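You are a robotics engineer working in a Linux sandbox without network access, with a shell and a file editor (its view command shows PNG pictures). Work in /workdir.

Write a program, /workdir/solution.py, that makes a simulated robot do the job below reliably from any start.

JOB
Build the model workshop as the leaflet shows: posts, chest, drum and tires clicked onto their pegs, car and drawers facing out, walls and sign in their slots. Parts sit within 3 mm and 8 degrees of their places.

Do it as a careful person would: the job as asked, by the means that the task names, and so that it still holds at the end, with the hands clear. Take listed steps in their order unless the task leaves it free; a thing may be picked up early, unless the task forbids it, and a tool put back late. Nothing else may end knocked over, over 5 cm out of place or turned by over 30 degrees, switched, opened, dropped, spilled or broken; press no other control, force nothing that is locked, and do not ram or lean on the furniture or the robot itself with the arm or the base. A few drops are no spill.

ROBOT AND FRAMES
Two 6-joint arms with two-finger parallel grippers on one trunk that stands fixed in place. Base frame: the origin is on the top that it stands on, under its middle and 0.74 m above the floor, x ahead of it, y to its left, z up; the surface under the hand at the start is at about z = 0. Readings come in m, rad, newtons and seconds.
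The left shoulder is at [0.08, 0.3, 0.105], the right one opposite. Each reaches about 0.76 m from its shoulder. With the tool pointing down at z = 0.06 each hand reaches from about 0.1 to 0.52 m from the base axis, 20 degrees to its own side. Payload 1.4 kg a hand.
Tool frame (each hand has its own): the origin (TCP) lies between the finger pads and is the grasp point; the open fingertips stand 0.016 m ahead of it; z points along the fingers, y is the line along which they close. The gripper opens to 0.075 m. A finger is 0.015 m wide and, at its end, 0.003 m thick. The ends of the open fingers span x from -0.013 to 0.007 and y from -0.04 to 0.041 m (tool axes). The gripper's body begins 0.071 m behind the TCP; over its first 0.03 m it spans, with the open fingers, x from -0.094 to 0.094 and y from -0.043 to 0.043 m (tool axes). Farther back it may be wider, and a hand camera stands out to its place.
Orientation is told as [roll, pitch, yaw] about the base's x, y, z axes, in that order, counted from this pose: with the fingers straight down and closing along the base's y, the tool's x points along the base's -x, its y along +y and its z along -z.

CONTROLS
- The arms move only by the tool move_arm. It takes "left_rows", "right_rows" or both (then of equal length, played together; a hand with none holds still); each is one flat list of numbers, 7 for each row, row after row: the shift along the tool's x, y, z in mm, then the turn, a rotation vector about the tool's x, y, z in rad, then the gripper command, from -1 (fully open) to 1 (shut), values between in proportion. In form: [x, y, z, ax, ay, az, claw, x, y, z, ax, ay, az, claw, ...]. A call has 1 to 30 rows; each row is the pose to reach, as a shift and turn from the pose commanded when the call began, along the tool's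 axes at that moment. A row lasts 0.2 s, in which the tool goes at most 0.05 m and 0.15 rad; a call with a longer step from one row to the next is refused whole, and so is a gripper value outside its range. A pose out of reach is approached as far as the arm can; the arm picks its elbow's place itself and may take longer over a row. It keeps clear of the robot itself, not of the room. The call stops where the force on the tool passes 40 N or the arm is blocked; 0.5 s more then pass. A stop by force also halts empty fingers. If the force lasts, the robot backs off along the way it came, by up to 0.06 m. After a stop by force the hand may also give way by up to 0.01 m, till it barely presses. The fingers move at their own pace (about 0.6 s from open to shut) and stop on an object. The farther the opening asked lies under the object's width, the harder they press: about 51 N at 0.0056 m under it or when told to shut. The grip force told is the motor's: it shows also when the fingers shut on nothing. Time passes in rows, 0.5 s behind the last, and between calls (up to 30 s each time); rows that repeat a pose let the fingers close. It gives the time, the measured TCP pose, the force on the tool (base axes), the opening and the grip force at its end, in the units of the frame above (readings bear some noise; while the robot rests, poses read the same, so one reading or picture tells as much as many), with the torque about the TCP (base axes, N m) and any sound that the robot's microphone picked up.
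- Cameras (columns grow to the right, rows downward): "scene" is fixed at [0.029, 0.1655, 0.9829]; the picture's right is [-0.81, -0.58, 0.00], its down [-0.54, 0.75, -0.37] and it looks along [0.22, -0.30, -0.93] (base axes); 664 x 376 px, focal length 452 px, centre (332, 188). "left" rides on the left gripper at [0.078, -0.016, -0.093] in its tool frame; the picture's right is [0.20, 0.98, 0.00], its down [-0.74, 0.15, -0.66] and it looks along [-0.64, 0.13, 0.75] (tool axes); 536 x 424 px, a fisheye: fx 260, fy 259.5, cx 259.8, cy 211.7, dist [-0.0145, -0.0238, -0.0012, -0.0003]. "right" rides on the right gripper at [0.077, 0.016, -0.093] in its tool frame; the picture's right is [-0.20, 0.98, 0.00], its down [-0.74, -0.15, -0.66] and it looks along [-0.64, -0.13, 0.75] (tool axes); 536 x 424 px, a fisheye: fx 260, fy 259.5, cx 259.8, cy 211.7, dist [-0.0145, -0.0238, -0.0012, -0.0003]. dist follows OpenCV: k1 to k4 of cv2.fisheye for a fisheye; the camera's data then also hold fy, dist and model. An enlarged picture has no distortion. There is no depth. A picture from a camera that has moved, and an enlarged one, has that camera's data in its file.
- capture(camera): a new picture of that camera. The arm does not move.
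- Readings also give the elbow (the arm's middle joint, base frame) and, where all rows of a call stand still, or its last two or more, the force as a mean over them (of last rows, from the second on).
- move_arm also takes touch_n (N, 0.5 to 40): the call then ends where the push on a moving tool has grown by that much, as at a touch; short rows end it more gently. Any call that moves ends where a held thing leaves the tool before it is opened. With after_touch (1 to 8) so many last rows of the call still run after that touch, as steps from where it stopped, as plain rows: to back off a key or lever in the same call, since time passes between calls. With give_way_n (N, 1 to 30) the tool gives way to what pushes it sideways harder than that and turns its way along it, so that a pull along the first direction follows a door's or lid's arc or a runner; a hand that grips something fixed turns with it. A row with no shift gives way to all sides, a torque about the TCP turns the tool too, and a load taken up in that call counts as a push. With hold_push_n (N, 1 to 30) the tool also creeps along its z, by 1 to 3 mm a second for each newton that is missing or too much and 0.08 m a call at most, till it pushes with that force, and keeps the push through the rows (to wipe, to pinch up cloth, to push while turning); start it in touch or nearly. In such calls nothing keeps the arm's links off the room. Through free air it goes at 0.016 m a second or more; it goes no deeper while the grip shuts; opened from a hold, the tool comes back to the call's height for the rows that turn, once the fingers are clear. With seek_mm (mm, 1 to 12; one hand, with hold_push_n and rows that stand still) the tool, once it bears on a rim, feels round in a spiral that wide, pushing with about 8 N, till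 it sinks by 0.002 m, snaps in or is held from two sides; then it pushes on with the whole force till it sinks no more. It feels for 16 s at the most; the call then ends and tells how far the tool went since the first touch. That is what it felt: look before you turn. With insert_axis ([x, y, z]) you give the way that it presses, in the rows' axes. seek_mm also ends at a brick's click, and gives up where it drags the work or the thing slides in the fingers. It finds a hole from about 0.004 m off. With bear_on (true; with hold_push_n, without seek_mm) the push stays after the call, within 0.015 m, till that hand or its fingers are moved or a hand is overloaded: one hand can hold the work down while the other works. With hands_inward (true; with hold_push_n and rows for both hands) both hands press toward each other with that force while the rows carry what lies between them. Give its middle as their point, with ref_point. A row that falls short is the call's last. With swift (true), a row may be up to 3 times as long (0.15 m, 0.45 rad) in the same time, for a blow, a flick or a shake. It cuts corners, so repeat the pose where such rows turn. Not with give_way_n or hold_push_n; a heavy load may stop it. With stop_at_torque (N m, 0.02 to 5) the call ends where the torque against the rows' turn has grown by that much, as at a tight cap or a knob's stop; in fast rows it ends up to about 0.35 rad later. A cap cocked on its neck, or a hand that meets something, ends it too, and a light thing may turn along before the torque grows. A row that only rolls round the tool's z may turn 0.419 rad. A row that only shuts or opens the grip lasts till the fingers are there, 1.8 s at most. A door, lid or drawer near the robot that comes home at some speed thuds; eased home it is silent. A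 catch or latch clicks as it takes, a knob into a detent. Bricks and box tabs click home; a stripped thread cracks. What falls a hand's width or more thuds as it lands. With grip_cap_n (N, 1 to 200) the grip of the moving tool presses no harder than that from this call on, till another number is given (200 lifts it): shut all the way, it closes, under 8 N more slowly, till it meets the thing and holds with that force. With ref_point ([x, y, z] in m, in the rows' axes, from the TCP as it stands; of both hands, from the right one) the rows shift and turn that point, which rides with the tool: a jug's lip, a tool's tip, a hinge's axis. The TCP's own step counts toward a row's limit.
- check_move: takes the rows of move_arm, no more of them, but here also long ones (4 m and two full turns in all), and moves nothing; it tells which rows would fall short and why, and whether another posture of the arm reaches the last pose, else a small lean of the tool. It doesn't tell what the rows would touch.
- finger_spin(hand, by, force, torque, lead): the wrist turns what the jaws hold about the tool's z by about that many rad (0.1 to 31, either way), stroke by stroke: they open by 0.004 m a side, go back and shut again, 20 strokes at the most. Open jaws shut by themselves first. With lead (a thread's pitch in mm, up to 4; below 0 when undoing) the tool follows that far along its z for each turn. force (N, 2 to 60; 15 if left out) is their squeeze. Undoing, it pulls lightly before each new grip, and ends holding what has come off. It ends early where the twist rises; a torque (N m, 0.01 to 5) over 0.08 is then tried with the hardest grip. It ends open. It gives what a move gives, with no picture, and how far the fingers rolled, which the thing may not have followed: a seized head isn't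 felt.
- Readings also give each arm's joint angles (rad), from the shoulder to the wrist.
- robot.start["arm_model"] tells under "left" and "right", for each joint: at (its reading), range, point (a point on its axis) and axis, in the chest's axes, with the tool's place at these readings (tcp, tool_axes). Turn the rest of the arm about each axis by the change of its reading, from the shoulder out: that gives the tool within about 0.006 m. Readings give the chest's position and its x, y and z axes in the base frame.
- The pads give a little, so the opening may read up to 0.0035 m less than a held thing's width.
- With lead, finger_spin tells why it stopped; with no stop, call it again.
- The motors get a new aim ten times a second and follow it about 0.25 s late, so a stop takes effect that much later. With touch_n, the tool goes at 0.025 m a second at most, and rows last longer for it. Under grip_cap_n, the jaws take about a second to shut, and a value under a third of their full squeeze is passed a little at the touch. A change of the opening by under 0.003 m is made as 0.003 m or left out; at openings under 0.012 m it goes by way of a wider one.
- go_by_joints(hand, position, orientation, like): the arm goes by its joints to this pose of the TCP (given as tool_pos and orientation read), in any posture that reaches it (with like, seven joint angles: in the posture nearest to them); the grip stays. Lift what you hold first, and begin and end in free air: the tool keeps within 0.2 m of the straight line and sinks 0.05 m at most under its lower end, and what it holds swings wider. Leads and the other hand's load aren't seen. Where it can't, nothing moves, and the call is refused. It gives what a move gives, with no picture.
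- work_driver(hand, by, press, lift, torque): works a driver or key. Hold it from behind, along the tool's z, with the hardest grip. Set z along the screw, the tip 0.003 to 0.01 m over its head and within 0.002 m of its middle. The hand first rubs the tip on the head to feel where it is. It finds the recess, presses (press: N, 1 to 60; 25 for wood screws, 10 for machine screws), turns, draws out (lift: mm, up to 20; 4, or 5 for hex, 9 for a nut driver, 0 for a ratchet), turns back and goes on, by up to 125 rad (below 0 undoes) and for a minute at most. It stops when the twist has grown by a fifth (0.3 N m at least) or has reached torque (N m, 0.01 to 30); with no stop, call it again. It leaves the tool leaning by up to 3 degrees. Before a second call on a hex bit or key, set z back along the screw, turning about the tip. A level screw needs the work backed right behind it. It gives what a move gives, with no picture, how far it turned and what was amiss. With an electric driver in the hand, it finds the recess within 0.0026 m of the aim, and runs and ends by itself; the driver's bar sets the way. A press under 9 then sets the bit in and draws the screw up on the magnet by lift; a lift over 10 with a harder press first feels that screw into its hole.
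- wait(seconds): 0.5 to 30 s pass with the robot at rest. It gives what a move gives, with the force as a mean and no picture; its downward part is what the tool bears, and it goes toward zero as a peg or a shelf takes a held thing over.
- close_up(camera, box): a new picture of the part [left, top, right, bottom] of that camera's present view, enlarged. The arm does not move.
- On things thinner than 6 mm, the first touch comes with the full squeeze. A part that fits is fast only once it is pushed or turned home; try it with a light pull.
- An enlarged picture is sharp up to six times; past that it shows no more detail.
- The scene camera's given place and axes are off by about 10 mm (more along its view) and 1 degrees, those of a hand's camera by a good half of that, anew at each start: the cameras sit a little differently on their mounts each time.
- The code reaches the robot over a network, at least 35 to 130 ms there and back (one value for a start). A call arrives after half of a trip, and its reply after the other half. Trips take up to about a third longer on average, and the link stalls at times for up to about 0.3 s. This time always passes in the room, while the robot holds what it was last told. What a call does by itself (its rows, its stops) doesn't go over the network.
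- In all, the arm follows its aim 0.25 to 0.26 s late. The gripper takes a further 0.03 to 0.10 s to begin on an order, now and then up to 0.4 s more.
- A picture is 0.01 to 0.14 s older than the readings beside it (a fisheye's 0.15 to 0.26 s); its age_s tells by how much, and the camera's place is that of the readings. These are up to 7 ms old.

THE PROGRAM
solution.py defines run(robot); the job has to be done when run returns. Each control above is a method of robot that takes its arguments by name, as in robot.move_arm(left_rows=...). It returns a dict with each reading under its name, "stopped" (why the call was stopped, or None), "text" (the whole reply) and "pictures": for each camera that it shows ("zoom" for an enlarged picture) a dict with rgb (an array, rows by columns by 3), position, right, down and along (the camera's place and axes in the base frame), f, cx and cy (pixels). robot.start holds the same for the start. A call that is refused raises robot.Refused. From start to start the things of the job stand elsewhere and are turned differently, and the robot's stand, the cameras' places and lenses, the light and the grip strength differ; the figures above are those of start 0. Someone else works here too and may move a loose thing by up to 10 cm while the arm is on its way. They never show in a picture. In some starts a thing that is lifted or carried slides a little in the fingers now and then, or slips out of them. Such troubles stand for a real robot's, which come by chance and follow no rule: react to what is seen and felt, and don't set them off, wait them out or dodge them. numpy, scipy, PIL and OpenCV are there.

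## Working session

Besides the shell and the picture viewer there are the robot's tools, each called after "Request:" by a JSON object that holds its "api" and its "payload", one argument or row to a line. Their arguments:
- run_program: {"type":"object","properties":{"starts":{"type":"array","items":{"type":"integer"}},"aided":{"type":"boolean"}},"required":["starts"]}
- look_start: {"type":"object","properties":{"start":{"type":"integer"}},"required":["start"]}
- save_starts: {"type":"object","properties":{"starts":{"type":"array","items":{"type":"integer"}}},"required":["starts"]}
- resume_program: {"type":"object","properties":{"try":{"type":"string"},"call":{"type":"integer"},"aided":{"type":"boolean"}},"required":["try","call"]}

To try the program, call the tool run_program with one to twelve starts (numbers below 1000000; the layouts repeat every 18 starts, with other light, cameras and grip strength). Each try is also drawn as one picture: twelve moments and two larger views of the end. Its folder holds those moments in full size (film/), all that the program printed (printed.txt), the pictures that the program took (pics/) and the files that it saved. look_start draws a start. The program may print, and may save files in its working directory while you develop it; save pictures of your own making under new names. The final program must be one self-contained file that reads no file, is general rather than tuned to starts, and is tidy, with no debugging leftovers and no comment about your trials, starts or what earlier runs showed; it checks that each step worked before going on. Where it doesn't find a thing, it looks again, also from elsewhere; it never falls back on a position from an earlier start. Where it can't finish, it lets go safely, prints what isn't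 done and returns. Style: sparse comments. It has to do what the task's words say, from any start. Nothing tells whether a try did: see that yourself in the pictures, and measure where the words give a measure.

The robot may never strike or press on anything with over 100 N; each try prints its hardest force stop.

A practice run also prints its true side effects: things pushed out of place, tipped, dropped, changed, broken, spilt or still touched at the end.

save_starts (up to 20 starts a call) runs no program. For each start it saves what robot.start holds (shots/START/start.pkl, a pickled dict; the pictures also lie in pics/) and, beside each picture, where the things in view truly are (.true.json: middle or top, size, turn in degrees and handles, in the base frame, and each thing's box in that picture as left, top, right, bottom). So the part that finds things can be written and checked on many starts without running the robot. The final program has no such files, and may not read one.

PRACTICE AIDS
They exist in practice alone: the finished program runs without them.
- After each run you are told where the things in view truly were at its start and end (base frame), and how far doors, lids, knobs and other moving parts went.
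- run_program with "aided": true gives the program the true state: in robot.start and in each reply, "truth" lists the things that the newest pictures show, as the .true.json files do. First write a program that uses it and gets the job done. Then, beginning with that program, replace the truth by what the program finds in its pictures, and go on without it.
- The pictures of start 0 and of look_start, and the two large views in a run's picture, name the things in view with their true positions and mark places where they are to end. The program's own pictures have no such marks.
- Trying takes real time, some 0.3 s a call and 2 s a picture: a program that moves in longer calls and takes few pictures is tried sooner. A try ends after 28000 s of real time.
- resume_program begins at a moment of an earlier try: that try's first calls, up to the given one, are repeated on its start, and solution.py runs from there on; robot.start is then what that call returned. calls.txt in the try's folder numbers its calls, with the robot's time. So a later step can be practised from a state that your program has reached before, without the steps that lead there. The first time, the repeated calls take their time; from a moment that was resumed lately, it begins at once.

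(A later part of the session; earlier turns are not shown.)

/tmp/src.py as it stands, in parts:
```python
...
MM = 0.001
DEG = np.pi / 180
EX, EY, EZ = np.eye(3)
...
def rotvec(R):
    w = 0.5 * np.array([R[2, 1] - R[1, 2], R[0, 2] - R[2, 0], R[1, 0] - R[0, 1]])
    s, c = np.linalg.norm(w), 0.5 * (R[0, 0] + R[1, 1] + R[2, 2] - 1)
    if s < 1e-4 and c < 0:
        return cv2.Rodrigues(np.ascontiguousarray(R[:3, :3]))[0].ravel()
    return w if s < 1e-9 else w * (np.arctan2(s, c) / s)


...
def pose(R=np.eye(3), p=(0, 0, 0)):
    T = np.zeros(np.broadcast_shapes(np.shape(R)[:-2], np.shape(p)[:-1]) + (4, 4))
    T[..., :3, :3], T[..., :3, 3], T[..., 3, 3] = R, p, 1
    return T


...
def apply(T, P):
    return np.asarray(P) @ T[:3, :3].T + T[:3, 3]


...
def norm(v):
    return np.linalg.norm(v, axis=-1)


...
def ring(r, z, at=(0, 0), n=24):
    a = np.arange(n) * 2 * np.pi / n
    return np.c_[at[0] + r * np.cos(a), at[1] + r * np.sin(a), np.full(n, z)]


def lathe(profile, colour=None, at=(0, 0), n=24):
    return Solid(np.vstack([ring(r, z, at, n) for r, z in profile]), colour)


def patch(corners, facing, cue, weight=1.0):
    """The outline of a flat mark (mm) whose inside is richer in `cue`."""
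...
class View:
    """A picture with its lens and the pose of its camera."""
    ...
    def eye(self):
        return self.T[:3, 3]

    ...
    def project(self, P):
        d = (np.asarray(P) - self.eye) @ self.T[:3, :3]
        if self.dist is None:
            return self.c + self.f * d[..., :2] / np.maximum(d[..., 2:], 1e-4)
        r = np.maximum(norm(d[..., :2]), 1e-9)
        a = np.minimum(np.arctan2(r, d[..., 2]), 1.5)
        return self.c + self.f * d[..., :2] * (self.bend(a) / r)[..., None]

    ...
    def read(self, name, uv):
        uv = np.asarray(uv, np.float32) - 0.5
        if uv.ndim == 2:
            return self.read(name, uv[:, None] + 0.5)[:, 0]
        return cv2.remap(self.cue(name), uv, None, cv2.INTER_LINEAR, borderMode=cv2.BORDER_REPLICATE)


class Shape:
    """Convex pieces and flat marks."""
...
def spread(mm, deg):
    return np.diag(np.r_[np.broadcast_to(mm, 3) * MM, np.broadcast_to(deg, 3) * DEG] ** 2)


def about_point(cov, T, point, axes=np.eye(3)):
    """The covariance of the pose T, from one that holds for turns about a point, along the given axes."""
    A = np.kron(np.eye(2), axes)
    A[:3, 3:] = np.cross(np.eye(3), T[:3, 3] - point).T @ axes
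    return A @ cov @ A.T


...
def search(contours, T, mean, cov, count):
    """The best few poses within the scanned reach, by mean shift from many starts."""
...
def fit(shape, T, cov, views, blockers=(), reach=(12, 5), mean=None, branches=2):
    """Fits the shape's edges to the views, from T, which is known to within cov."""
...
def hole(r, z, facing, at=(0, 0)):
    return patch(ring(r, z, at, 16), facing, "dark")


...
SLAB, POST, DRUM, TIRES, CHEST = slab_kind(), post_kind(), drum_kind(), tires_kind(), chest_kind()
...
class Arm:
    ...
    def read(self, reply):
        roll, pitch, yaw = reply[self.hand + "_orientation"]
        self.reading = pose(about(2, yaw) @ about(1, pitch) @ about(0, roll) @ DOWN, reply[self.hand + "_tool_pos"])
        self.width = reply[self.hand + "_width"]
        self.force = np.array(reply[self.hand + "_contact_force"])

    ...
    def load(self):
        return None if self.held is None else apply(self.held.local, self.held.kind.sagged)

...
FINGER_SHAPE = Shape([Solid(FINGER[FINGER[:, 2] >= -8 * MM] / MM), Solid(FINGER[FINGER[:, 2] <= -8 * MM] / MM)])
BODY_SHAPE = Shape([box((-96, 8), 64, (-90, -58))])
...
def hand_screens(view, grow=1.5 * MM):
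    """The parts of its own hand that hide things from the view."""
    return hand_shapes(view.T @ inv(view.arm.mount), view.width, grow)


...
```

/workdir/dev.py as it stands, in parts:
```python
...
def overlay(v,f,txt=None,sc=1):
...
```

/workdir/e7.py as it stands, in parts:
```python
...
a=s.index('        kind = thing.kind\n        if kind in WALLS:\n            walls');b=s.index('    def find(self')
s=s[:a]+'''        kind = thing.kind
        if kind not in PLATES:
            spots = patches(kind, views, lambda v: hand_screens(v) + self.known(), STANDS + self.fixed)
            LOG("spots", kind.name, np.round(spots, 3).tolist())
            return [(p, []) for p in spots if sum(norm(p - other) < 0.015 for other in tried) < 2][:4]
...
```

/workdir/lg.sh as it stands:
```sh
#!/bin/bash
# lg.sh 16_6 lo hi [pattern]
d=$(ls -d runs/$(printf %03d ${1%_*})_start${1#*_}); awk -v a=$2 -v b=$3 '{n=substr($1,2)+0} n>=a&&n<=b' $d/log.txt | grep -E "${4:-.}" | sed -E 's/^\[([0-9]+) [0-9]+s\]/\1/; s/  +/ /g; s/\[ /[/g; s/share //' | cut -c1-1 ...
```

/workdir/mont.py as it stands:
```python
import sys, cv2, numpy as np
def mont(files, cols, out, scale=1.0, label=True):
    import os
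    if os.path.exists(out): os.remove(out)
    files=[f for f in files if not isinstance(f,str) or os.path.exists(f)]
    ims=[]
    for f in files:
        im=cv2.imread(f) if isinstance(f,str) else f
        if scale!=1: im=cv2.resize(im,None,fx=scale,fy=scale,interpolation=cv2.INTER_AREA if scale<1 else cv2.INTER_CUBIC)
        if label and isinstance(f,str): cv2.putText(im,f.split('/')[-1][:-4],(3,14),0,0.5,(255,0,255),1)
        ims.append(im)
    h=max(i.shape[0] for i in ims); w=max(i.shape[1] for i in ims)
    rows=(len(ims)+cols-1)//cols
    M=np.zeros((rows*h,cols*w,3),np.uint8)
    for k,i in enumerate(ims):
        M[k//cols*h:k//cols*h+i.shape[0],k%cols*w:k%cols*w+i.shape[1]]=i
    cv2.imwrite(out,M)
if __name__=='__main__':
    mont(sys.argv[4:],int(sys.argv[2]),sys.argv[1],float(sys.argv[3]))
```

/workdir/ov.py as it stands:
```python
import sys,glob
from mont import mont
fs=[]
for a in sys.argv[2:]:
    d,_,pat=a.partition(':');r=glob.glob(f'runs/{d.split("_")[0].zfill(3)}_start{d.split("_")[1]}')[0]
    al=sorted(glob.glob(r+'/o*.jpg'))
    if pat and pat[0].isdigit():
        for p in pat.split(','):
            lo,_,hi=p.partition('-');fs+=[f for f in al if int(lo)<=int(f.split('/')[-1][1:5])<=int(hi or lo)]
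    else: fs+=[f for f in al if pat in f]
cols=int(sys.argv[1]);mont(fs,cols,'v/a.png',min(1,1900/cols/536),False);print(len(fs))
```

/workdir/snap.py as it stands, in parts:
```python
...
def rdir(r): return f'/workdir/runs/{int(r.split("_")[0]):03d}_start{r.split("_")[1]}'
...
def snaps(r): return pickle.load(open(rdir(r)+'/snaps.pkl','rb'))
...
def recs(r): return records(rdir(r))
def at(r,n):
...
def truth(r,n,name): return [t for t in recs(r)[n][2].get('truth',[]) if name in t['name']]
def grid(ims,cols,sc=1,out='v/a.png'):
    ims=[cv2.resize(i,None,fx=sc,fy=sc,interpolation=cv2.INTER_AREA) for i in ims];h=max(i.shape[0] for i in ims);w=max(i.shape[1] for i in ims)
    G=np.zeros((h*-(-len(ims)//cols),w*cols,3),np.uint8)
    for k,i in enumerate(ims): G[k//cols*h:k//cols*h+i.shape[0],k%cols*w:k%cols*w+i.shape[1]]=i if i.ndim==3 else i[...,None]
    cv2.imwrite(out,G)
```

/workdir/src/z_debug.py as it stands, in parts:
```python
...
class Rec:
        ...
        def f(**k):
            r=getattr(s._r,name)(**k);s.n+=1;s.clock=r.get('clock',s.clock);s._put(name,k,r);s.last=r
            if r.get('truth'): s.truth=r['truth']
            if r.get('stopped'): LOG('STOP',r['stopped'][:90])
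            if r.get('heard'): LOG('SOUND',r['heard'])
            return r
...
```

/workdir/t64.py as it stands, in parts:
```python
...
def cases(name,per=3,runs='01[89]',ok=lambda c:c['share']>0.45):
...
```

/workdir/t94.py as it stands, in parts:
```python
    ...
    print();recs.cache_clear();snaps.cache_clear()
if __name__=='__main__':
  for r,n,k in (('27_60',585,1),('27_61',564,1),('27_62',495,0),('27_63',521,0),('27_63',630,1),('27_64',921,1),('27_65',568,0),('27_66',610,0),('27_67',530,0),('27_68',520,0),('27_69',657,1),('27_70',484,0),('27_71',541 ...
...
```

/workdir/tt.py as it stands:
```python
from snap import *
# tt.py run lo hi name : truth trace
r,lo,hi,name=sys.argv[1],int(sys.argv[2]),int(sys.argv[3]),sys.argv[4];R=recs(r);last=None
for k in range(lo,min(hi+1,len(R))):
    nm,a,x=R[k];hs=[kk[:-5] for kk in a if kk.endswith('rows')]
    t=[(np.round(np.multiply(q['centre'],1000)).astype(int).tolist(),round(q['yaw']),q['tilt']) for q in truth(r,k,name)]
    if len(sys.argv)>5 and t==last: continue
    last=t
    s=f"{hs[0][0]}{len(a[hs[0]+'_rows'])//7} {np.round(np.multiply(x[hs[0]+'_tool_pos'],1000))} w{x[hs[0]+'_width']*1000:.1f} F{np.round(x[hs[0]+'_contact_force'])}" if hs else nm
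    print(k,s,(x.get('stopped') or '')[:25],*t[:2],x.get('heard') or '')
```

```bash
cd /workdir && (./py tt.py 28_75 568 580 "drum";./py tt.py 28_75 590 600 "drum"; ./py tt.py 28_75 692 706 "drum") | grep -v "close_up\|capture" | cut -c1-140; ./lg.sh 28_75 570 575 miss;./lg.sh 28_75 694 706 "miss|pushed"; cat src/e_motion.py
```

```text
568 r2 [376. -87.  55.] w14.6 F[ 1. -0.  1.]  ([377, -89, 38], -78, 5) 
571 r12 [376. -87.  47.] w14.6 F[1. 0. 6.]  ([377, -90, 30], -78, 5) 
572 r2 [376. -87.  47.] w14.6 F[-1. -3.  2.]  ([377, -90, 31], -78, 5) 
575 r10 [375. -87.  45.] w14.6 F[ 2.  0. 15.]  ([377, -90, 30], -78, 5) 
576 r10 [375. -87.  44.] w14.6 F[ 2. -2. 22.]  ([377, -90, 30], -78, 5) 
577 r10 [372. -88.  38.] w14.6 F[ 1. -3. 31.]  ([377, -90, 30], -78, 5) 
578 r10 [372. -88.  38.] w14.6 F[-0. -4. 30.]  ([377, -90, 30], -78, 5) 
579 r10 [375. -87.  46.] w14.6 F[-2. -2.  5.]  ([377, -90, 30], -78, 5) 
580 r4 [376. -86.  57.] w14.6 F[-2. -1. -2.]  ([378, -89, 40], -78, 5) 
591 r12 [375. -87.  46.] w14.6 F[ 2. -0.  7.]  ([377, -90, 30], -78, 6) 
592 r2 [376. -87.  47.] w14.6 F[-4. -2.  3.]  ([377, -90, 31], -77, 6) 
593 r2 [376. -87.  47.] w14.6 F[-3. -2.  0.]  ([377, -90, 31], -77, 6) 
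596 r10 [375. -87.  45.] w14.6 F[ 1. -1. 15.]  ([377, -90, 30], -78, 6) 
597 r10 [375. -87.  44.] w14.6 F[ 1. -3. 22.]  ([377, -90, 30], -78, 6) 
598 r10 [372. -88.  38.] w14.6 F[ 3. -4. 31.]  ([377, -90, 30], -77, 5) 
599 r10 [372. -88.  38.] w14.6 F[ 1. -4. 29.]  ([377, -90, 30], -77, 5) 
600 r10 [375. -87.  46.] w14.6 F[-3. -2.  2.]  ([377, -90, 31], -77, 5) 
692 r2 [375. -86.  56.] w14.6 F[-2. -0. -1.]  ([376, -89, 40], -78, 6) 
695 r12 [375. -86.  46.] w14.6 F[ 1. -1.  6.]  ([377, -89, 30], -79, 6) 
696 r2 [376. -87.  46.] w14.6 F[-3. -3.  4.]  ([377, -89, 31], -79, 6) 
697 r2 [376. -87.  46.] w14.6 F[3. 1. 6.]  ([377, -89, 30], -79, 6) 
700 r10 [375. -86.  45.] w14.6 F[ 2. -1. 13.]  ([377, -90, 30], -79, 5) 
701 r10 [375. -87.  44.] w14.6 F[ 2. -2. 23.]  ([377, -90, 30], -79, 5) 
702 r10 [372. -88.  38.] w14.6 F[ 0. -4. 31.]  ([377, -90, 30], -79, 5) 
703 r10 [373. -89.  37.] w14.6 F[-1. -4. 28.]  ([378, -90, 29], -79, 1) snap
704 r10 [376. -87.  44.] w14.6 F[-2. -4.  3.]  ([378, -90, 29], -79, 1) 
705 l15 [221. 388. 213.] w75.1 F[1. 1. 1.]  ([378, -90, 29], -80, 1) 
706 r4 [376. -88.  45.] w44.5 F[-1.  1.  0.]  ([378, -90, 29], -80, 0) 
570 miss [0.3 -0.1 7.62 0.3 -0.1 7.62] [-0.07 -1.09 -0.11] [1.1 -0.1 0.8]
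571 miss [0.01 -0.05 -0.87 0.01 -0.05 -0.87] [-0.24 -0.91 -0.1 ] [1.2 0.1 6.2]
571 miss [0.01 -0.05 -0.87 0.01 -0.05 -0.87] [-0.24 -0.91 -0.1 ] [1.2 0.1 6.2]
574 miss [-0.53 0.01 0.27 -0.53 0.01 0.27] [-0.22 -0.34 0.05] [-1.4 -2.8 2. ]
694 miss [0.27 0.18 9.62 0.27 0.18 9.62] [-0.14 0.13 0.07] [-2. -0.5 -1.4]
695 miss [0.5 0.03 -0.27 0.5 0.03 -0.27] [-0.2 0.19 0.13] [1.3 -1.2 6.2]
695 miss [0.5 0.03 -0.27 0.5 0.03 -0.27] [-0.2 0.19 0.13] [1.3 -1.2 6.2]
695 miss [0.5 0.03 -0.27 0.5 0.03 -0.27] [-0.2 0.19 0.13] [1.3 -1.2 6.2]
699 miss [-0.49 -0.05 0.34 -0.49 -0.05 0.34] [0.07 0.05 -0.12] [2.8 1.2 5.8]
700 pushed 14 False [2.3 -0.7 13. ]
701 pushed 22 False [1.9 -1.6 22.8]
702 pushed 30 False [0.5 -3.6 31. ]
703 pushed 30 True [-0.6 -3.6 28.5]


# ---------------------------------------------------------------- moving and looking

def camera_pose(picture):
    U, _, V = np.linalg.svd(np.array([picture["right"], picture["down"], picture["along"]]).T)
    return pose(U @ V, picture["position"])


class Arm:
    """One arm. Its poses are true ones: the readings, corrected by the calibration."""

    def __init__(self, cell, hand):
        self.cell, self.robot, self.hand = cell, cell.robot, hand
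        self.offsets, self.drift = np.zeros(6), np.eye(4)
        self.opening, self.held, self.index = OPEN, None, None
        self.read(self.robot.start)
        picture = self.robot.start["pictures"][hand]
        self.mount = self.given_mount = inv(self.reading) @ camera_pose(picture)
        self.lens, self.home = View(picture, np.eye(4)), self.q

    def read(self, reply):
        roll, pitch, yaw = reply[self.hand + "_orientation"]
        self.reading = pose(about(2, yaw) @ about(1, pitch) @ about(0, roll) @ DOWN, reply[self.hand + "_tool_pos"])
        self.width = reply[self.hand + "_width"]
        self.force = np.array(reply[self.hand + "_contact_force"])

    @property
    def q(self):
        return inverse(self.hand, self.reading) + self.offsets

    @property
    def T(self):
        return self.forward(self.q)

    def chain(self, Q):
        T, joints = chain(self.hand, Q)
        return self.drift @ T, apply(self.drift, joints)

    def forward(self, Q):
        return self.chain(Q)[0]

    def inverse(self, T):
        return inverse(self.hand, inv(self.drift) @ T)

    def room(self, Q):
        """How far the joints stay from their limits."""
        return np.minimum(Q - self.offsets - Q_LOW, Q_HIGH - Q + self.offsets).min(-1)

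    def gaps(self, Q, opening=None, load=None, blocks=None):
        """The least distance of the arm, and of the load's points (tool frame), from what is in the way."""
        balls = hand_balls(self.hand, self.opening if opening is None else opening)
        if load is not None:
            balls = np.vstack([balls, np.c_[load, np.zeros(len(load))]])
        T, joints = self.chain(Q)
        links, radii = arm_balls(joints)
        P = np.concatenate([apply_all(T, balls[:, :3]), links], 1)
        blocks = self.cell.blocks(self) if blocks is None else blocks
        tips = np.r_[balls[:, 2] > 0, np.zeros(len(radii))]
        upper_arm = joints[:, :1] + (joints[:, 1:2] - joints[:, :1]) * np.linspace(0.1, 0.5, 5)[:, None]
        own = norm(upper_arm - (T @ self.mount @ shift(0, 0, -0.015))[:, None, :3, 3]).min(1) - 0.062
        outreach = np.sin(np.cumsum(Q[:, 1:4], 1) - [0, KINK, 0]) @ LINKS
        return np.min([least_gap(P, np.r_[balls[:, 3], radii], blocks, TABLE - 8 * MM * tips), own, outreach], 0)

    def load(self):
        return None if self.held is None else apply(self.held.local, self.held.kind.sagged)

    def blocks(self, q=None, opening=None):
        """This arm as it stands in the other's way."""
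        T, joints = self.chain(self.q if q is None else q)
        half, s = (opening or self.opening) / 2 / MM, side(self.hand)
        out = [Block(*extents, T) for extents in (
            ((-28, 7), half + 9, (-13, 16)), ((-60, 7), half + 20, (-42, -13)), ((-94, 7), half + 23, (-66, -42)),
            ((-96, 8), 46, (-200, -62)), ((8, 105), (-2 * s, 35 * s), (-131, -90)))]
        for a, b, half in zip(joints, joints[1:], (45, 60, 40, 40)):
            out.append(Block(half, half, (-35, norm(b - a) / MM + 35), pose(swing(EZ, b - a), a)))
        return out

    def play(self, poses, **options):
        """One call through these true poses."""
        claw = float(np.clip(1 - 2 * self.opening / OPEN, -1, 1))
        told = forward(self.hand, self.inverse(np.array(poses)) - self.offsets)
        rows = [[*(D[:3, 3] / MM), *rotvec(D[:3, :3]), claw] for D in inv(self.reading) @ told]
        return self.call(rows, **options)

    def call(self, rows, **options):
        reply = self.robot.move_arm(**{self.hand + "_rows": [float(v) for v in np.ravel(rows)]}, **options)
        self.cell.hear(reply)
        return reply

    def follow(self, path):
        """Goes along joint waypoints, easing in and out of each call."""
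        Q = np.vstack([between(a, b, 0.01)[1:] for a, b in zip(path, path[1:])])
        while len(Q):
            Q = np.vstack([between(self.q, Q[0], 0.01), Q[1:]])
            T = self.forward(Q)
            turns = np.arccos(np.clip(((T[1:, :3, :3] * T[:-1, :3, :3]).sum((1, 2)) - 1) / 2, -1, 1))
            cost = np.maximum.reduce([norm(np.diff(T[:, :3, 3], axis=0)) / 0.035, turns / 0.12,
                                      np.abs(np.diff(Q, axis=0)).max(1) / 0.13])
            s = np.r_[0, np.cumsum(cost + 1e-9)]
            last = np.searchsorted(s, 23, "right") - 1
            n = int(s[last]) + 3
            speed = np.minimum(np.minimum(np.arange(1, n + 1), np.arange(n, 0, -1)), 2.5)
            at = np.cumsum(speed) / speed.sum() * s[last]
            rows = np.stack([np.interp(at, s, column) for column in Q.T], 1)
            reply = self.play(self.forward(np.vstack([rows, rows[-1]])))
            if reply["stopped"] or norm(self.T[:3, 3] - T[last, :3, 3]) > 0.02:
                raise Trouble(f"the {self.hand} arm was held up on its way")
            Q = Q[last + 1:]

    def way(self, q, margin=0.018):
        blocks, load = self.cell.blocks(self), self.load()
        return route(self.q, q, lambda Q: self.gaps(Q, load=load, blocks=blocks), margin, self.cell.rng)

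    def travel(self, q):
        path = self.room(q) > 0 and (self.way(q) or self.way(q, 0.008))
        if not path:
            raise Trouble(f"no free way for the {self.hand} arm")
        self.follow(path)

    def reach_any(self, Q):
        """Goes to the first of these postures to which there is a roomy way, if there is one."""
        path = next(filter(None, map(self.way, Q)), None)
        if path:
            self.follow(path)
        return bool(path)

    def slide(self, T, step=0.012, rest=1, **options):
        """Goes straight to the pose."""
        start = self.T
        d = delta(start, T)
        n = int(min(max(norm(d[:3]) / step, norm(d[3:]) / 0.08), 26)) + 1
        reply = self.play([nudge(start, d * min(k / n, 1)) for k in range(1, n + rest + 1)], **options)
        if reply["stopped"] and not options:
            raise Trouble(f"the {self.hand} hand ran into something")
        if "out of reach" in reply["text"] and norm(self.T[:3, 3] - T[:3, 3]) > max(3 * MM, 0.6 * d[2]):
            raise Trouble(f"the {self.hand} hand fell short")
        return reply

    def settle(self, T, points=(0, 0, 0), tolerance=0.7 * MM, tries=4):
        """Corrects the pose till it is right at these points of the tool's frame, or the tool is held up."""
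        for k in range(tries):
            miss = norm((apply(self.T, points) - apply(T, points)) * [1, 1, 0.6]).max()
            if miss < tolerance * (1 + 0.1 * k) and norm(delta(self.T, T)[3:]) < 0.6 * DEG or norm(self.force) > 11:
                return
            self.slide(T)

    def grip(self, opening, rows=4, **options):
        self.opening = opening
        return self.play([self.T] * rows, **options)

    def press(self, force, rows=10, sways=None, **options):
        """Bears straight down, standing still or swaying sideways."""
        poses = [self.T] * rows if sways is None else pose(p=sways) @ self.T
        return self.play(poses, hold_push_n=force, insert_axis=(-self.T[2, :3]).tolist(), **options)

    def view(self, points=None, least=90):
        """A new picture from the hand, enlarged on these points."""
        if points is None:
            picture = self.robot.capture(camera=self.hand)["pictures"][self.hand]
        else:
            uv = self.lens.project(apply(inv(self.T @ self.mount), points))
            lo, hi = np.clip([uv.min(0), uv.max(0)], 0, self.lens.size * [1, 0.78])
            half = np.clip((hi - lo).max(), least, 330) / 2
            middle = np.clip((lo + hi) / 2, half + [35, 0], self.lens.size - half - [50, 0])
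            frame = [int(round(v)) for v in np.r_[middle - half, middle + half]]
            picture = self.robot.close_up(camera=self.hand, box=frame)["pictures"]["zoom"]
        q = inverse(self.hand, camera_pose(picture) @ inv(self.given_mount))
        view = View(picture, self.forward(q + self.offsets) @ self.mount)
        view.arm, view.q, view.width = self, q, self.width
        return view

    def vantages(self, target, distance, cost, count=1, margin=0.025, owner=None, blocks=None):
        """Joint angles from which the camera has a free view of the target, cheapest first.

        cost takes the camera poses and the joint angles."""
        rng, n = self.cell.rng, 5000
        R = about(2, rng.uniform(-np.pi, np.pi, n)) @ about(1, rng.uniform(-0.7, 0.6, n))
        R = R @ about(0, rng.uniform(-0.7, 0.7, n)) @ DOWN
        up = rng.uniform(0.15, 0.5, n)
        sight = np.c_[np.zeros(n), -np.sin(up), np.cos(up)] * rng.uniform(*distance, (n, 1))
        T = pose(R, target - (R @ apply(self.mount, sight)[..., None])[..., 0])
        Q = self.inverse(T)
        ok = self.room(Q) > 0.03
        Q, eyes = Q[ok], T[ok] @ self.mount
        order = np.argsort(cost(eyes, Q) + 10 * ramp(-Q[:, 1], 0.5, 0.7))  # leaning back, the shoulder has play
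        blocks = self.cell.blocks(self) if blocks is None else blocks
        screens = [b for b in blocks if b.gap(target) > 2 * MM
                   and not (b.owner and (b.owner in ("unknown", owner) or b.owner.astray))]
        found = []
        for batch in np.array_split(order, len(order) // 60 + 1):
            if len(found) >= count or not len(batch):
                break
            line = target + (eyes[batch, None, :3, 3] - target) * np.linspace(0.04, 0.8, 40)[:, None]
            clear = least_gap(line, np.zeros(40), screens, -1) > 3 * MM
            found += list(Q[batch][clear & (self.gaps(Q[batch], load=self.load(), blocks=blocks) > margin)])
        return np.array(found[:count]).reshape(-1, 6)

    def effort(self, Q):
        return np.abs(Q - self.q).max(-1)
```

```bash
cd /workdir && ./py tt.py 28_75 549 566 "drum" | grep -v "close_up\|capture" | cut -c1-140; cat > t97.py <<'E'
from snap import *
import re,collections
S=collections.defaultdict(list)
for d in sorted(glob.glob('runs/02[78]_start*')):
    r=str(int(d[5:8]))+'_'+d.split('start')[1];name=None
    L=open(d+'/log.txt').read().splitlines()
    for i,l in enumerate(L):
        m=re.search(r'==== (\w+) (left|right)',l)
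        if m: name=m.group(1)
        if 'pushed 14' in l:
            n=int(l[1:].split()[0]);k=0
            while 'pushed' in L[i+k]: k+=1
            t=truth(r,n-1 if truth(r,n-1,name[:4]) else n,name[:4]);h='left' if 'left_rows' in recs(r)[n][1] else 'right'
            if t: S[name].append((min(t,key=lambda t:norm(np.array(t['centre'])-recs(r)[n][2][h+'_tool_pos']))['tilt'],k if 'True' in L[i+k-1] else 9))
    recs.cache_clear()
for k,v in S.items(): print(k,sorted(collections.Counter(v).items()))
E
./py t97.py; ./py ov.py 4 28_75:549,556,569,573
```

```text
550 r3 [ 212. -280.   65.] w25.5 F[ 2. -0.  2.]  ([213, -282, 13], -58, 0) 
551 r6 [ 212. -280.   32.] w25.5 F[-0. -0.  2.]  ([213, -282, 13], -58, 0) 
552 r2 [ 212. -280.   30.] w25.5 F[-1.  1. -0.]  ([213, -282, 13], -58, 0) 
553 r5 [ 212. -281.   30.] w14.6 F[-1.  1.  1.]  ([213, -282, 13], -58, 0) 
554 r7 [ 213. -281.   71.] w14.6 F[ 0. -0. -2.]  ([214, -282, 54], -58, 0) 
555 r11 [379. -94.  72.] w14.6 F[1. 1. 0.]  ([379, -95, 54], -77, 0) 
558 r4 [377. -86.  61.] w14.6 F[-3. -1. -0.]  ([378, -88, 44], -78, 4) 
559 r2 [376. -87.  59.] w14.6 F[2. 1. 1.]  ([378, -89, 42], -78, 4) 
562 r2 [375. -87.  54.] w14.6 F[ 2.  2. -0.]  ([376, -90, 37], -78, 4) 
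563 r2 [375. -87.  56.] w14.6 F[4. 2. 0.]  ([376, -89, 39], -78, 5) 
564 r2 [377. -87.  58.] w14.6 F[-2. -1. -0.]  ([378, -88, 42], -78, 5) 
565 r2 [377. -86.  57.] w14.6 F[-1. -1.  1.]  ([378, -88, 41], -78, 5) 
566 r2 [375. -88.  56.] w14.6 F[-2. -1. -0.]  ([376, -89, 40], -78, 5) 
post [((0, 1), 4), ((0, 9), 10), ((1, 1), 19), ((1, 9), 11), ((2, 1), 2), ((2, 9), 1), ((3, 9), 1)]
chest [((0, 1), 1), ((0, 9), 9), ((1, 1), 2), ((1, 9), 11), ((2, 1), 1), ((2, 9), 4)]
tires [((0, 1), 1), ((1, 1), 1), ((1, 9), 2), ((3, 1), 4), ((3, 9), 1), ((4, 1), 8), ((4, 9), 5), ((5, 1), 2)]
drum [((1, 1), 1), ((1, 9), 1), ((4, 1), 7), ((4, 9), 3), ((5, 1), 2), ((5, 9), 8), ((6, 9), 6)]
4
```

View /workdir/v/a.png

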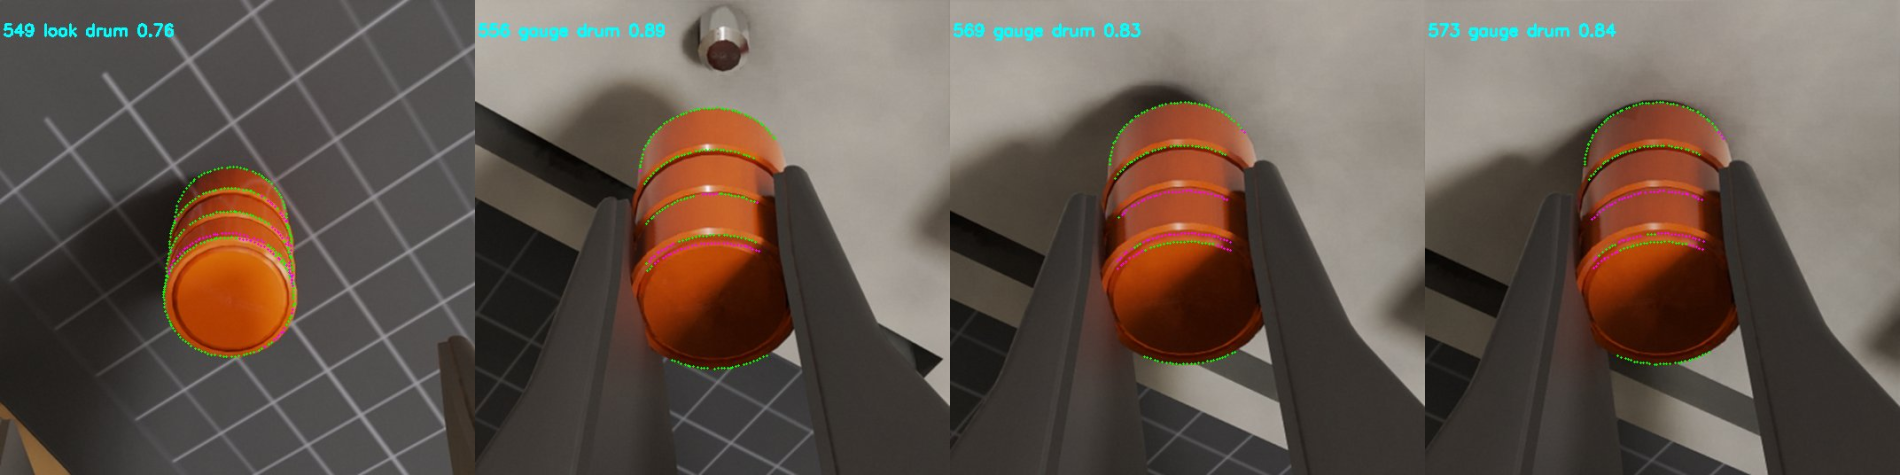

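```bash
cd /workdir && cat t86.py; sed -n 110,206p src/a_geom.py | grep -n "def lathe" -A8; cat > t98.py <<'E'
from snap import *
ims=[]
for r,pat in (('28_75','look drum'),('28_79','look drum'),('28_77','look drum'),('28_79','gauge drum'),('28_75','witness drum'),('28_74','look tires'),('28_77','gauge tires'),('28_72','gauge tires')):
    l=[x for x in open(rdir(r)+'/log.txt') if pat in x][0];n=int(l[1:].split()[0]);job,v=at(r,n)
    th=[t for t in job.things if t.kind.name==pat.split()[1]][0];u=v.project(th.middle);s=v.f[0]/norm(th.middle-v.eye)*0.019
    M=np.array([[240/s,0,240-u[0]*240/s],[0,240/s,240-u[1]*240/s]])
    ims.append(cv2.warpAffine(np.uint8(v.rgb[...,::-1]**(0.6 if 'tires' in pat else 1)*255),M,(480,480),flags=cv2.INTER_CUBIC))
grid(ims,4)
E
./py t98.py
```

```text
from snap import *
import collections
NAMES={'post':'lift post','deck':'lift deck','car':'coupe','chest':'tool chest','tires':'tire stack','drum':'oil drum','long wall':'long brick','side wall':'notched','sign':'workshop sign'}
print({t['name'][-6:]:t['size'] for t in recs('27_71')[-1][2]['truth']})
Z={'post':22,'chest':14,'drum':11,'tires':11,'deck':7,'car':14,'long wall':35,'side wall':35,'sign':14}
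E=collections.defaultdict(list)
for d in sorted(sum([glob.glob(f'runs/{a}*') for a in sys.argv[1:]],[])):
    r=d.split('/')[1].replace('start','');recs.cache_clear();snaps.cache_clear();first=True
    for l in open(d+'/log.txt'):
        if '====' in l: first=True
        if l.endswith('] light\n') and first:
            first=False
            n=int(l[1:].split()[0])-1;m=max(k for k in snaps(r) if k<=n);s=snaps(r)[m]
            name,local,h,_,_=next(t for t in s['things'] if t[2] in HANDS)
            job,v=at(r,m);arm=job.arms[HANDS.index(h)]
            C=[c for c in pickle.load(open(d+'/cases.pkl','rb')) if c['n']==m and c['kind']=='slab']
            if not C: continue
            S=C[-1]['found'];p=apply(inv(S)@arm.T@local,EZ*Z[name]*MM)
            sl=truth(r,m,'workshop floor');tr=truth(r,m,NAMES[name])
            if not sl or not tr: continue
            St=pose(about(2,sl[0]['yaw']*DEG),[*sl[0]['centre'][:2],SLAB_TOP])
            e=min([p-apply(inv(St),np.array(t['centre'])) for t in tr],key=norm)
            x=unit((inv(S)@arm.T)[:3,0]*[1,1,0]);E[name].append(np.array([e@x,e@np.cross(EZ,x),e[2]])/MM)
            if norm(e)>4*MM: print(r,m,name,E[name][-1].round(1))
for k,e in E.items(): print(k,len(e),np.mean(e,0).round(2),np.std(e,0).round(2))
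49:def lathe(profile, colour=None, at=(0, 0), n=24):
50-    return Solid(np.vstack([ring(r, z, at, n) for r, z in profile]), colour)
51-
52-
53-def patch(corners, facing, cue, weight=1.0):
54-    """The outline of a flat mark (mm) whose inside is richer in `cue`."""
55-    P = np.asarray(corners, float) * MM
56-    out = []
57-    for a, b in zip(P, np.roll(P, -1, 0)):
```

View /workdir/v/a.png

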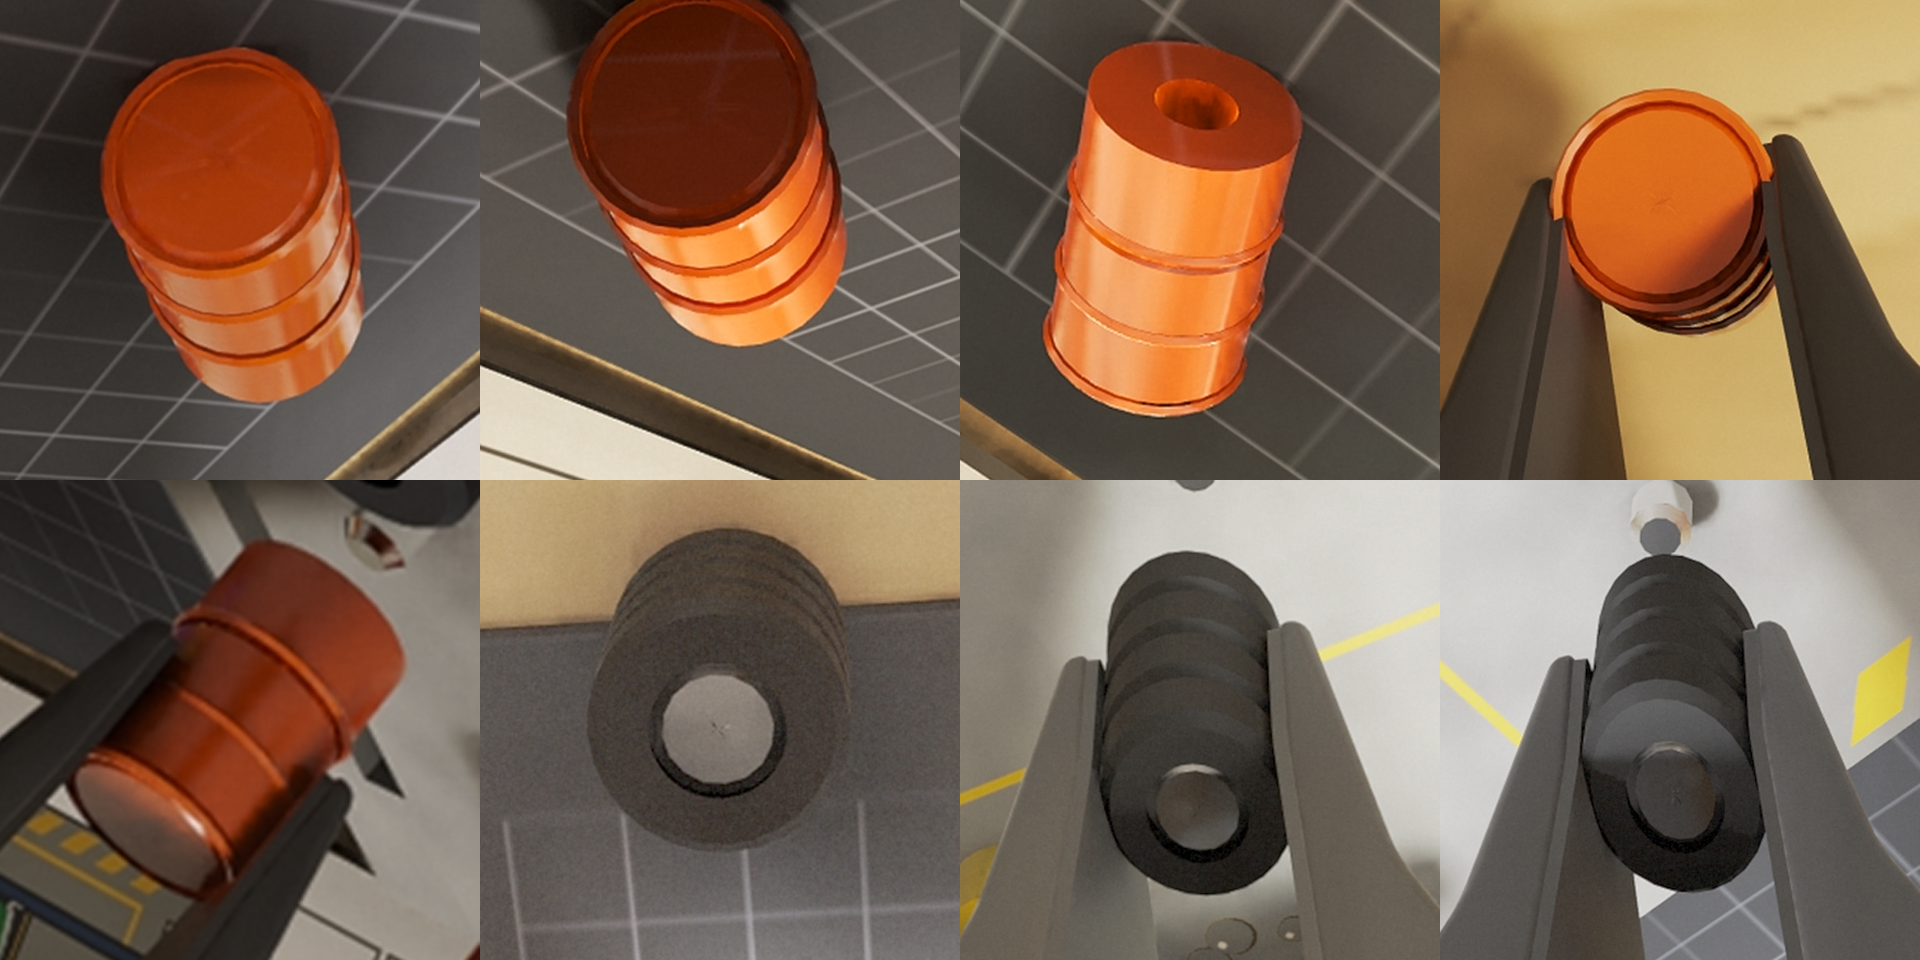

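```bash
cd /workdir && cat src/z_debug.py | tail -16; cat > t99.py <<'E'
from snap import *
out={'drum':[],'tires':[]};NM={'drum':'oil drum','tires':'tire stack'}
for d in sorted(glob.glob('runs/02[78]_start*')):
    r=str(int(d[5:8]))+'_'+d.split('start')[1];C=pickle.load(open(d+'/cases.pkl','rb'));first=True
    for l in open(d+'/log.txt'):
        if '====' in l: first=True
        for name in out:
            g='gauge '+name in l
            if (g and first) or 'look '+name in l:
                if g: first=False
                n=int(l[1:].split()[0]);t=truth(r,n,NM[name])
                if not t or t[0]['tilt']>g: continue
                job,v=at(r,n);th=[x for x in job.things if x.kind.name==name][0]
                c=[c for c in C if c['n']==n][0]
                v.rgb=np.uint8(v.rgb*255+.5);sc=hand_screens(v);Ta=v.arm.T;v.arm=None
                out[name].append(dict(r=r,n=n,g=g,v=v.__dict__,T=c['found'],prior=c['T'],Ta=Ta,sc=[(T,gr) for _,T,gr in sc],t=t[0]))
    recs.cache_clear();snaps.cache_clear()
pickle.dump(out,open('round.pkl','wb'))
for k,v in out.items(): print(k,len(v),sum(x['g'] for x in v),v[0]['t'])
E
./py t99.py
```

```text
    except Exception: LOG(_tb.format_exc());print(_tb.format_exc()[-600:])
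    finally:
        LOG('real',round(_tm.time()-t0));robot.capture(camera='scene');robot.save()
SNAPS={}
_view=Arm.view
def _spyview(s,*a,**k):
    v=_view(s,*a,**k);c=s.cell
    SNAPS[REC[0].n]=dict(T=v.T,q=v.q,hand=s.hand,rack=c.rack,arms=[dict(offsets=a.offsets,drift=a.drift,mount=a.mount,reading=a.reading,width=a.width,opening=a.opening,index=a.index) for a in c.arms],
        things=[(t.kind.name,t.local,None if t.parent is None else 'slab' if t.parent is c.slab else t.parent.hand,t.astray,t.seat) for t in c.things],slab=c.slab and c.slab.T)
    return v
Arm.view=_spyview
_save3=Rec.save
def _save4(s):
    _save3(s)
    if s._f: _pk.dump(SNAPS,open('snaps.pkl','wb'))
Rec.save=_save4
drum 73 23 {'name': 'oil drum', 'centre': [0.21, -0.275, 0.012], 'size': [0.016, 0.016, 0.023], 'yaw': 135.0, 'tilt': 0, 'foot_top_z': [0.0, 0.023]}
tires 50 25 {'name': 'tire stack', 'centre': [0.454, -0.122, 0.013], 'size': [0.019, 0.019, 0.022], 'yaw': 112.0, 'tilt': 0, 'foot_top_z': [0.002, 0.024]}
```

```bash
cd /workdir && cat > t100.py <<'E'
from dev import *
name=sys.argv[1];D=pickle.load(open('round.pkl','rb'))[name]
D=[d for d in D if d['g']]+[d for d in D if not d['g']][::3]
for d in D:
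    v=View.__new__(View);v.__dict__.update(d['v']);v.rgb=v.rgb.astype(np.float32)/255;v.cues={};d['v']=v
    d['sc']=[(s,T,g) for s,(T,g) in zip((FINGER_SHAPE,FINGER_SHAPE,BODY_SHAPE),d['sc'])]
    c=apply(d['T'],EZ*0.011);d['U']=pose(np.eye(3),c-EZ*0.011)
def drum(r,rb,z1,z2,z3,hb,rt,h):
    solids=[lathe([(r,0),(r,z3),(rt,h)],"orange")]+[lathe([(r-.1,z-hb),(rb,z),(r-.1,z+hb)],c) for z,c in ((z1,"any"),(z2,"any"),(z3,"any"))]
    return Shape(solids,hole(3.05,0,-EZ))
def tires(r,rc,c,h,r1,z1,r2,z2):
    return Shape([lathe([(r-rc,0),(r,c),(r,h-c),(r-rc,h)],"sooty")],hole(r1,max(z1,h),EZ)+patch(ring(r2,max(z2,h),n=16),EZ,"light"))
def score(shape):
    s=0
    for d in D:
        f=fit(shape,d['U'],about_point(spread(1.5,0.15),d['U'],apply(d['U'],EZ*0.011)),[d['v']],d['sc'],(6,4));d['F']=f
        if not f.contours: continue
        c=f.contours[0];s+=(c.weight@(c.backed*np.exp(-c.miss**2/2)))/c.weight.sum()
    return s/len(D)
def bias(shape):
    B=[]
    for d in D:
        if d['g']:
            T=d['U'];cov=about_point(spread((2,.5,2),(1,4,1)),T,d['Ta'][:3,3],d['Ta'][:3,:3]);f=fit(shape,T,cov,[d['v']],d['sc'],(8,4))
            for _ in range(2): f=fit(shape,f.T,cov,[d['v']],d['sc'],(8,4))
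            B.append([f.share,rotvec(f.T)@d['Ta'][:3,1]/DEG,*((apply(f.T,EZ*.011)-apply(d['prior'],EZ*.011))@d['Ta'][:3,:3]/MM),(apply(f.T,EZ*.011)[2]-d['t']['centre'][2])/MM])
    B=np.array(B);print('share,pitch,dxyz,z-true',np.median(B,0).round(2),B.std(0).round(2),np.sort(B[:,1]).round(1))
if __name__=='__main__':
    make,p,fixed={'drum':(drum,np.array([7.8,8.2,8,15.3,21.8,.6,7.2,22.8]),7),'tires':(tires,np.array([9.55,.95,.95,22.2,5,22.2,4.1,22.2]),0)}[name]
    bias({'drum':DRUM,'tires':TIRES}[name].shape)
    best=score(make(*p))
    for step in (0.3,0.3,0.2,0.15,0.1,0.1):
        for i in range(len(p)):
            for s in (1,-1) if i!=fixed else ():
                q=p.copy();q[i]+=s*step;x=score(make(*q))
                if x>best: best,p=x,q;break
        score(make(*p))
        for d in D: d['U']=pose(np.eye(3),d['F'].T[:3,3])
        best=score(make(*p));print(p.round(2),round(best,3),flush=True)
    bias(make(*p))
    from snap import grid
    grid([overlay(d['v'],d['F']) for d in D[:4]+D[-4:]],4,0.9,f'v/{name}.png')
E
(./py t100.py drum > /tmp/d.txt 2>&1 &) ; ./py t100.py tires; sleep 45; cat /tmp/d.txt
```

```text
share,pitch,dxyz,z-true [ 0.28 -2.77 -0.67  0.77 -0.54 -0.14] [0.07 2.07 1.23 0.47 1.39 1.44] [-4.2 -3.5 -3.5 -3.4 -3.4 -3.3 -3.2 -3.2 -3.1 -3.  -2.9 -2.9 -2.8 -2.6 -2.6 -2.4 -1.5 -1.5 -0.8 -0.4 -0.4 -0.2  1.1  2.   4.9]
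[ 9.55  1.25  0.95 22.2   5.   22.5   4.1  22.2 ] 0.325
[ 9.55  1.55  0.95 22.2   5.   22.5   4.1  22.2 ] 0.33
[ 9.55  1.35  0.95 22.2   5.   22.5   4.1  22.2 ] 0.333
[ 9.55  1.35  0.8  22.2   5.   22.65  4.1  22.2 ] 0.34
[ 9.55  1.25  0.8  22.2   5.   22.65  4.1  22.2 ] 0.341
[ 9.55  1.25  0.8  22.2   5.   22.65  4.1  22.2 ] 0.341
share,pitch,dxyz,z-true [ 0.31  0.87 -1.5   0.83  1.02 -1.49] [0.07 1.18 0.8  0.9  2.14 0.89] [-3.1 -2.4 -0.8 -0.8  0.   0.2  0.5  0.6  0.7  0.8  0.9  0.9  0.9  0.9  0.9  1.   1.1  1.1  1.1  1.3  1.5  1.6  1.6  1.6  1.8]
share,pitch,dxyz,z-true [ 0.81  4.03 -0.61 -0.06  0.33 -0.68] [0.07 2.43 1.29 0.37 2.31 1.57] [-0.9 -0.8 -0.7 -0.2 -0.2 -0.1  0.2  0.3  2.8  3.5  3.7  4.   4.3  4.4  4.4  4.6  4.6  4.8  4.8  5.1  5.4  6.   6. ]
[ 7.8  8.5  8.3 15.6 22.1  0.9  6.9 22.8] 0.59
[ 7.8  8.5  8.3 15.6 22.1  0.9  6.9 22.8] 0.592
[ 7.8  8.5  8.3 15.8 22.3  0.9  7.1 22.8] 0.593
[ 7.8   8.5   8.45 15.95 22.45  0.9   6.95 22.8 ] 0.597
[ 7.8   8.5   8.45 15.85 22.45  0.9   6.95 22.8 ] 0.597
[ 7.8   8.5   8.45 15.85 22.45  0.9   6.95 22.8 ] 0.598
share,pitch,dxyz,z-true [ 0.78  3.89 -0.61 -0.    0.64 -0.54] [0.06 2.17 1.64 0.34 2.27 1.79] [-1.7 -0.8 -0.1  0.1  0.2  0.9  1.   1.   1.3  3.5  3.7  3.9  3.9  4.   4.2  4.2  4.3  4.4  4.5  4.7  5.   5.3  5.7]
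```

```bash
cd /workdir && ./py -c "
import cv2,numpy as np
cv2.imwrite('v/a.png',np.vstack([cv2.imread('v/drum.png'),cv2.imread('v/tires.png')]))"; sed -n 135,149p src/c_vision.py
```

```text
        A, B, O, cue, weight, rim = [], [], [], [], [], []
        for s in self.solids:
            if s.colour is None:
                continue
            front = (s.n @ eye + s.d > 0)[s.sides]
            outline = front[:, 0] != front[:, 1]
            keep = outline | (front[:, 0] & s.sharp & (self.creases > 0))
            A += list(s.ends[keep, 0])
            B += list(s.ends[keep, 1])
            O += list(s.n[s.sides[keep]].sum(1))
            cue += [s.colour if o else "any" for o in outline[keep]]
            weight += [1.0 if o else self.creases for o in outline[keep]]
            rim += list(outline[keep])
        for a, b, away, facing, name, w in self.marks:
            if facing @ unit(eye - a) > 0.08:
```

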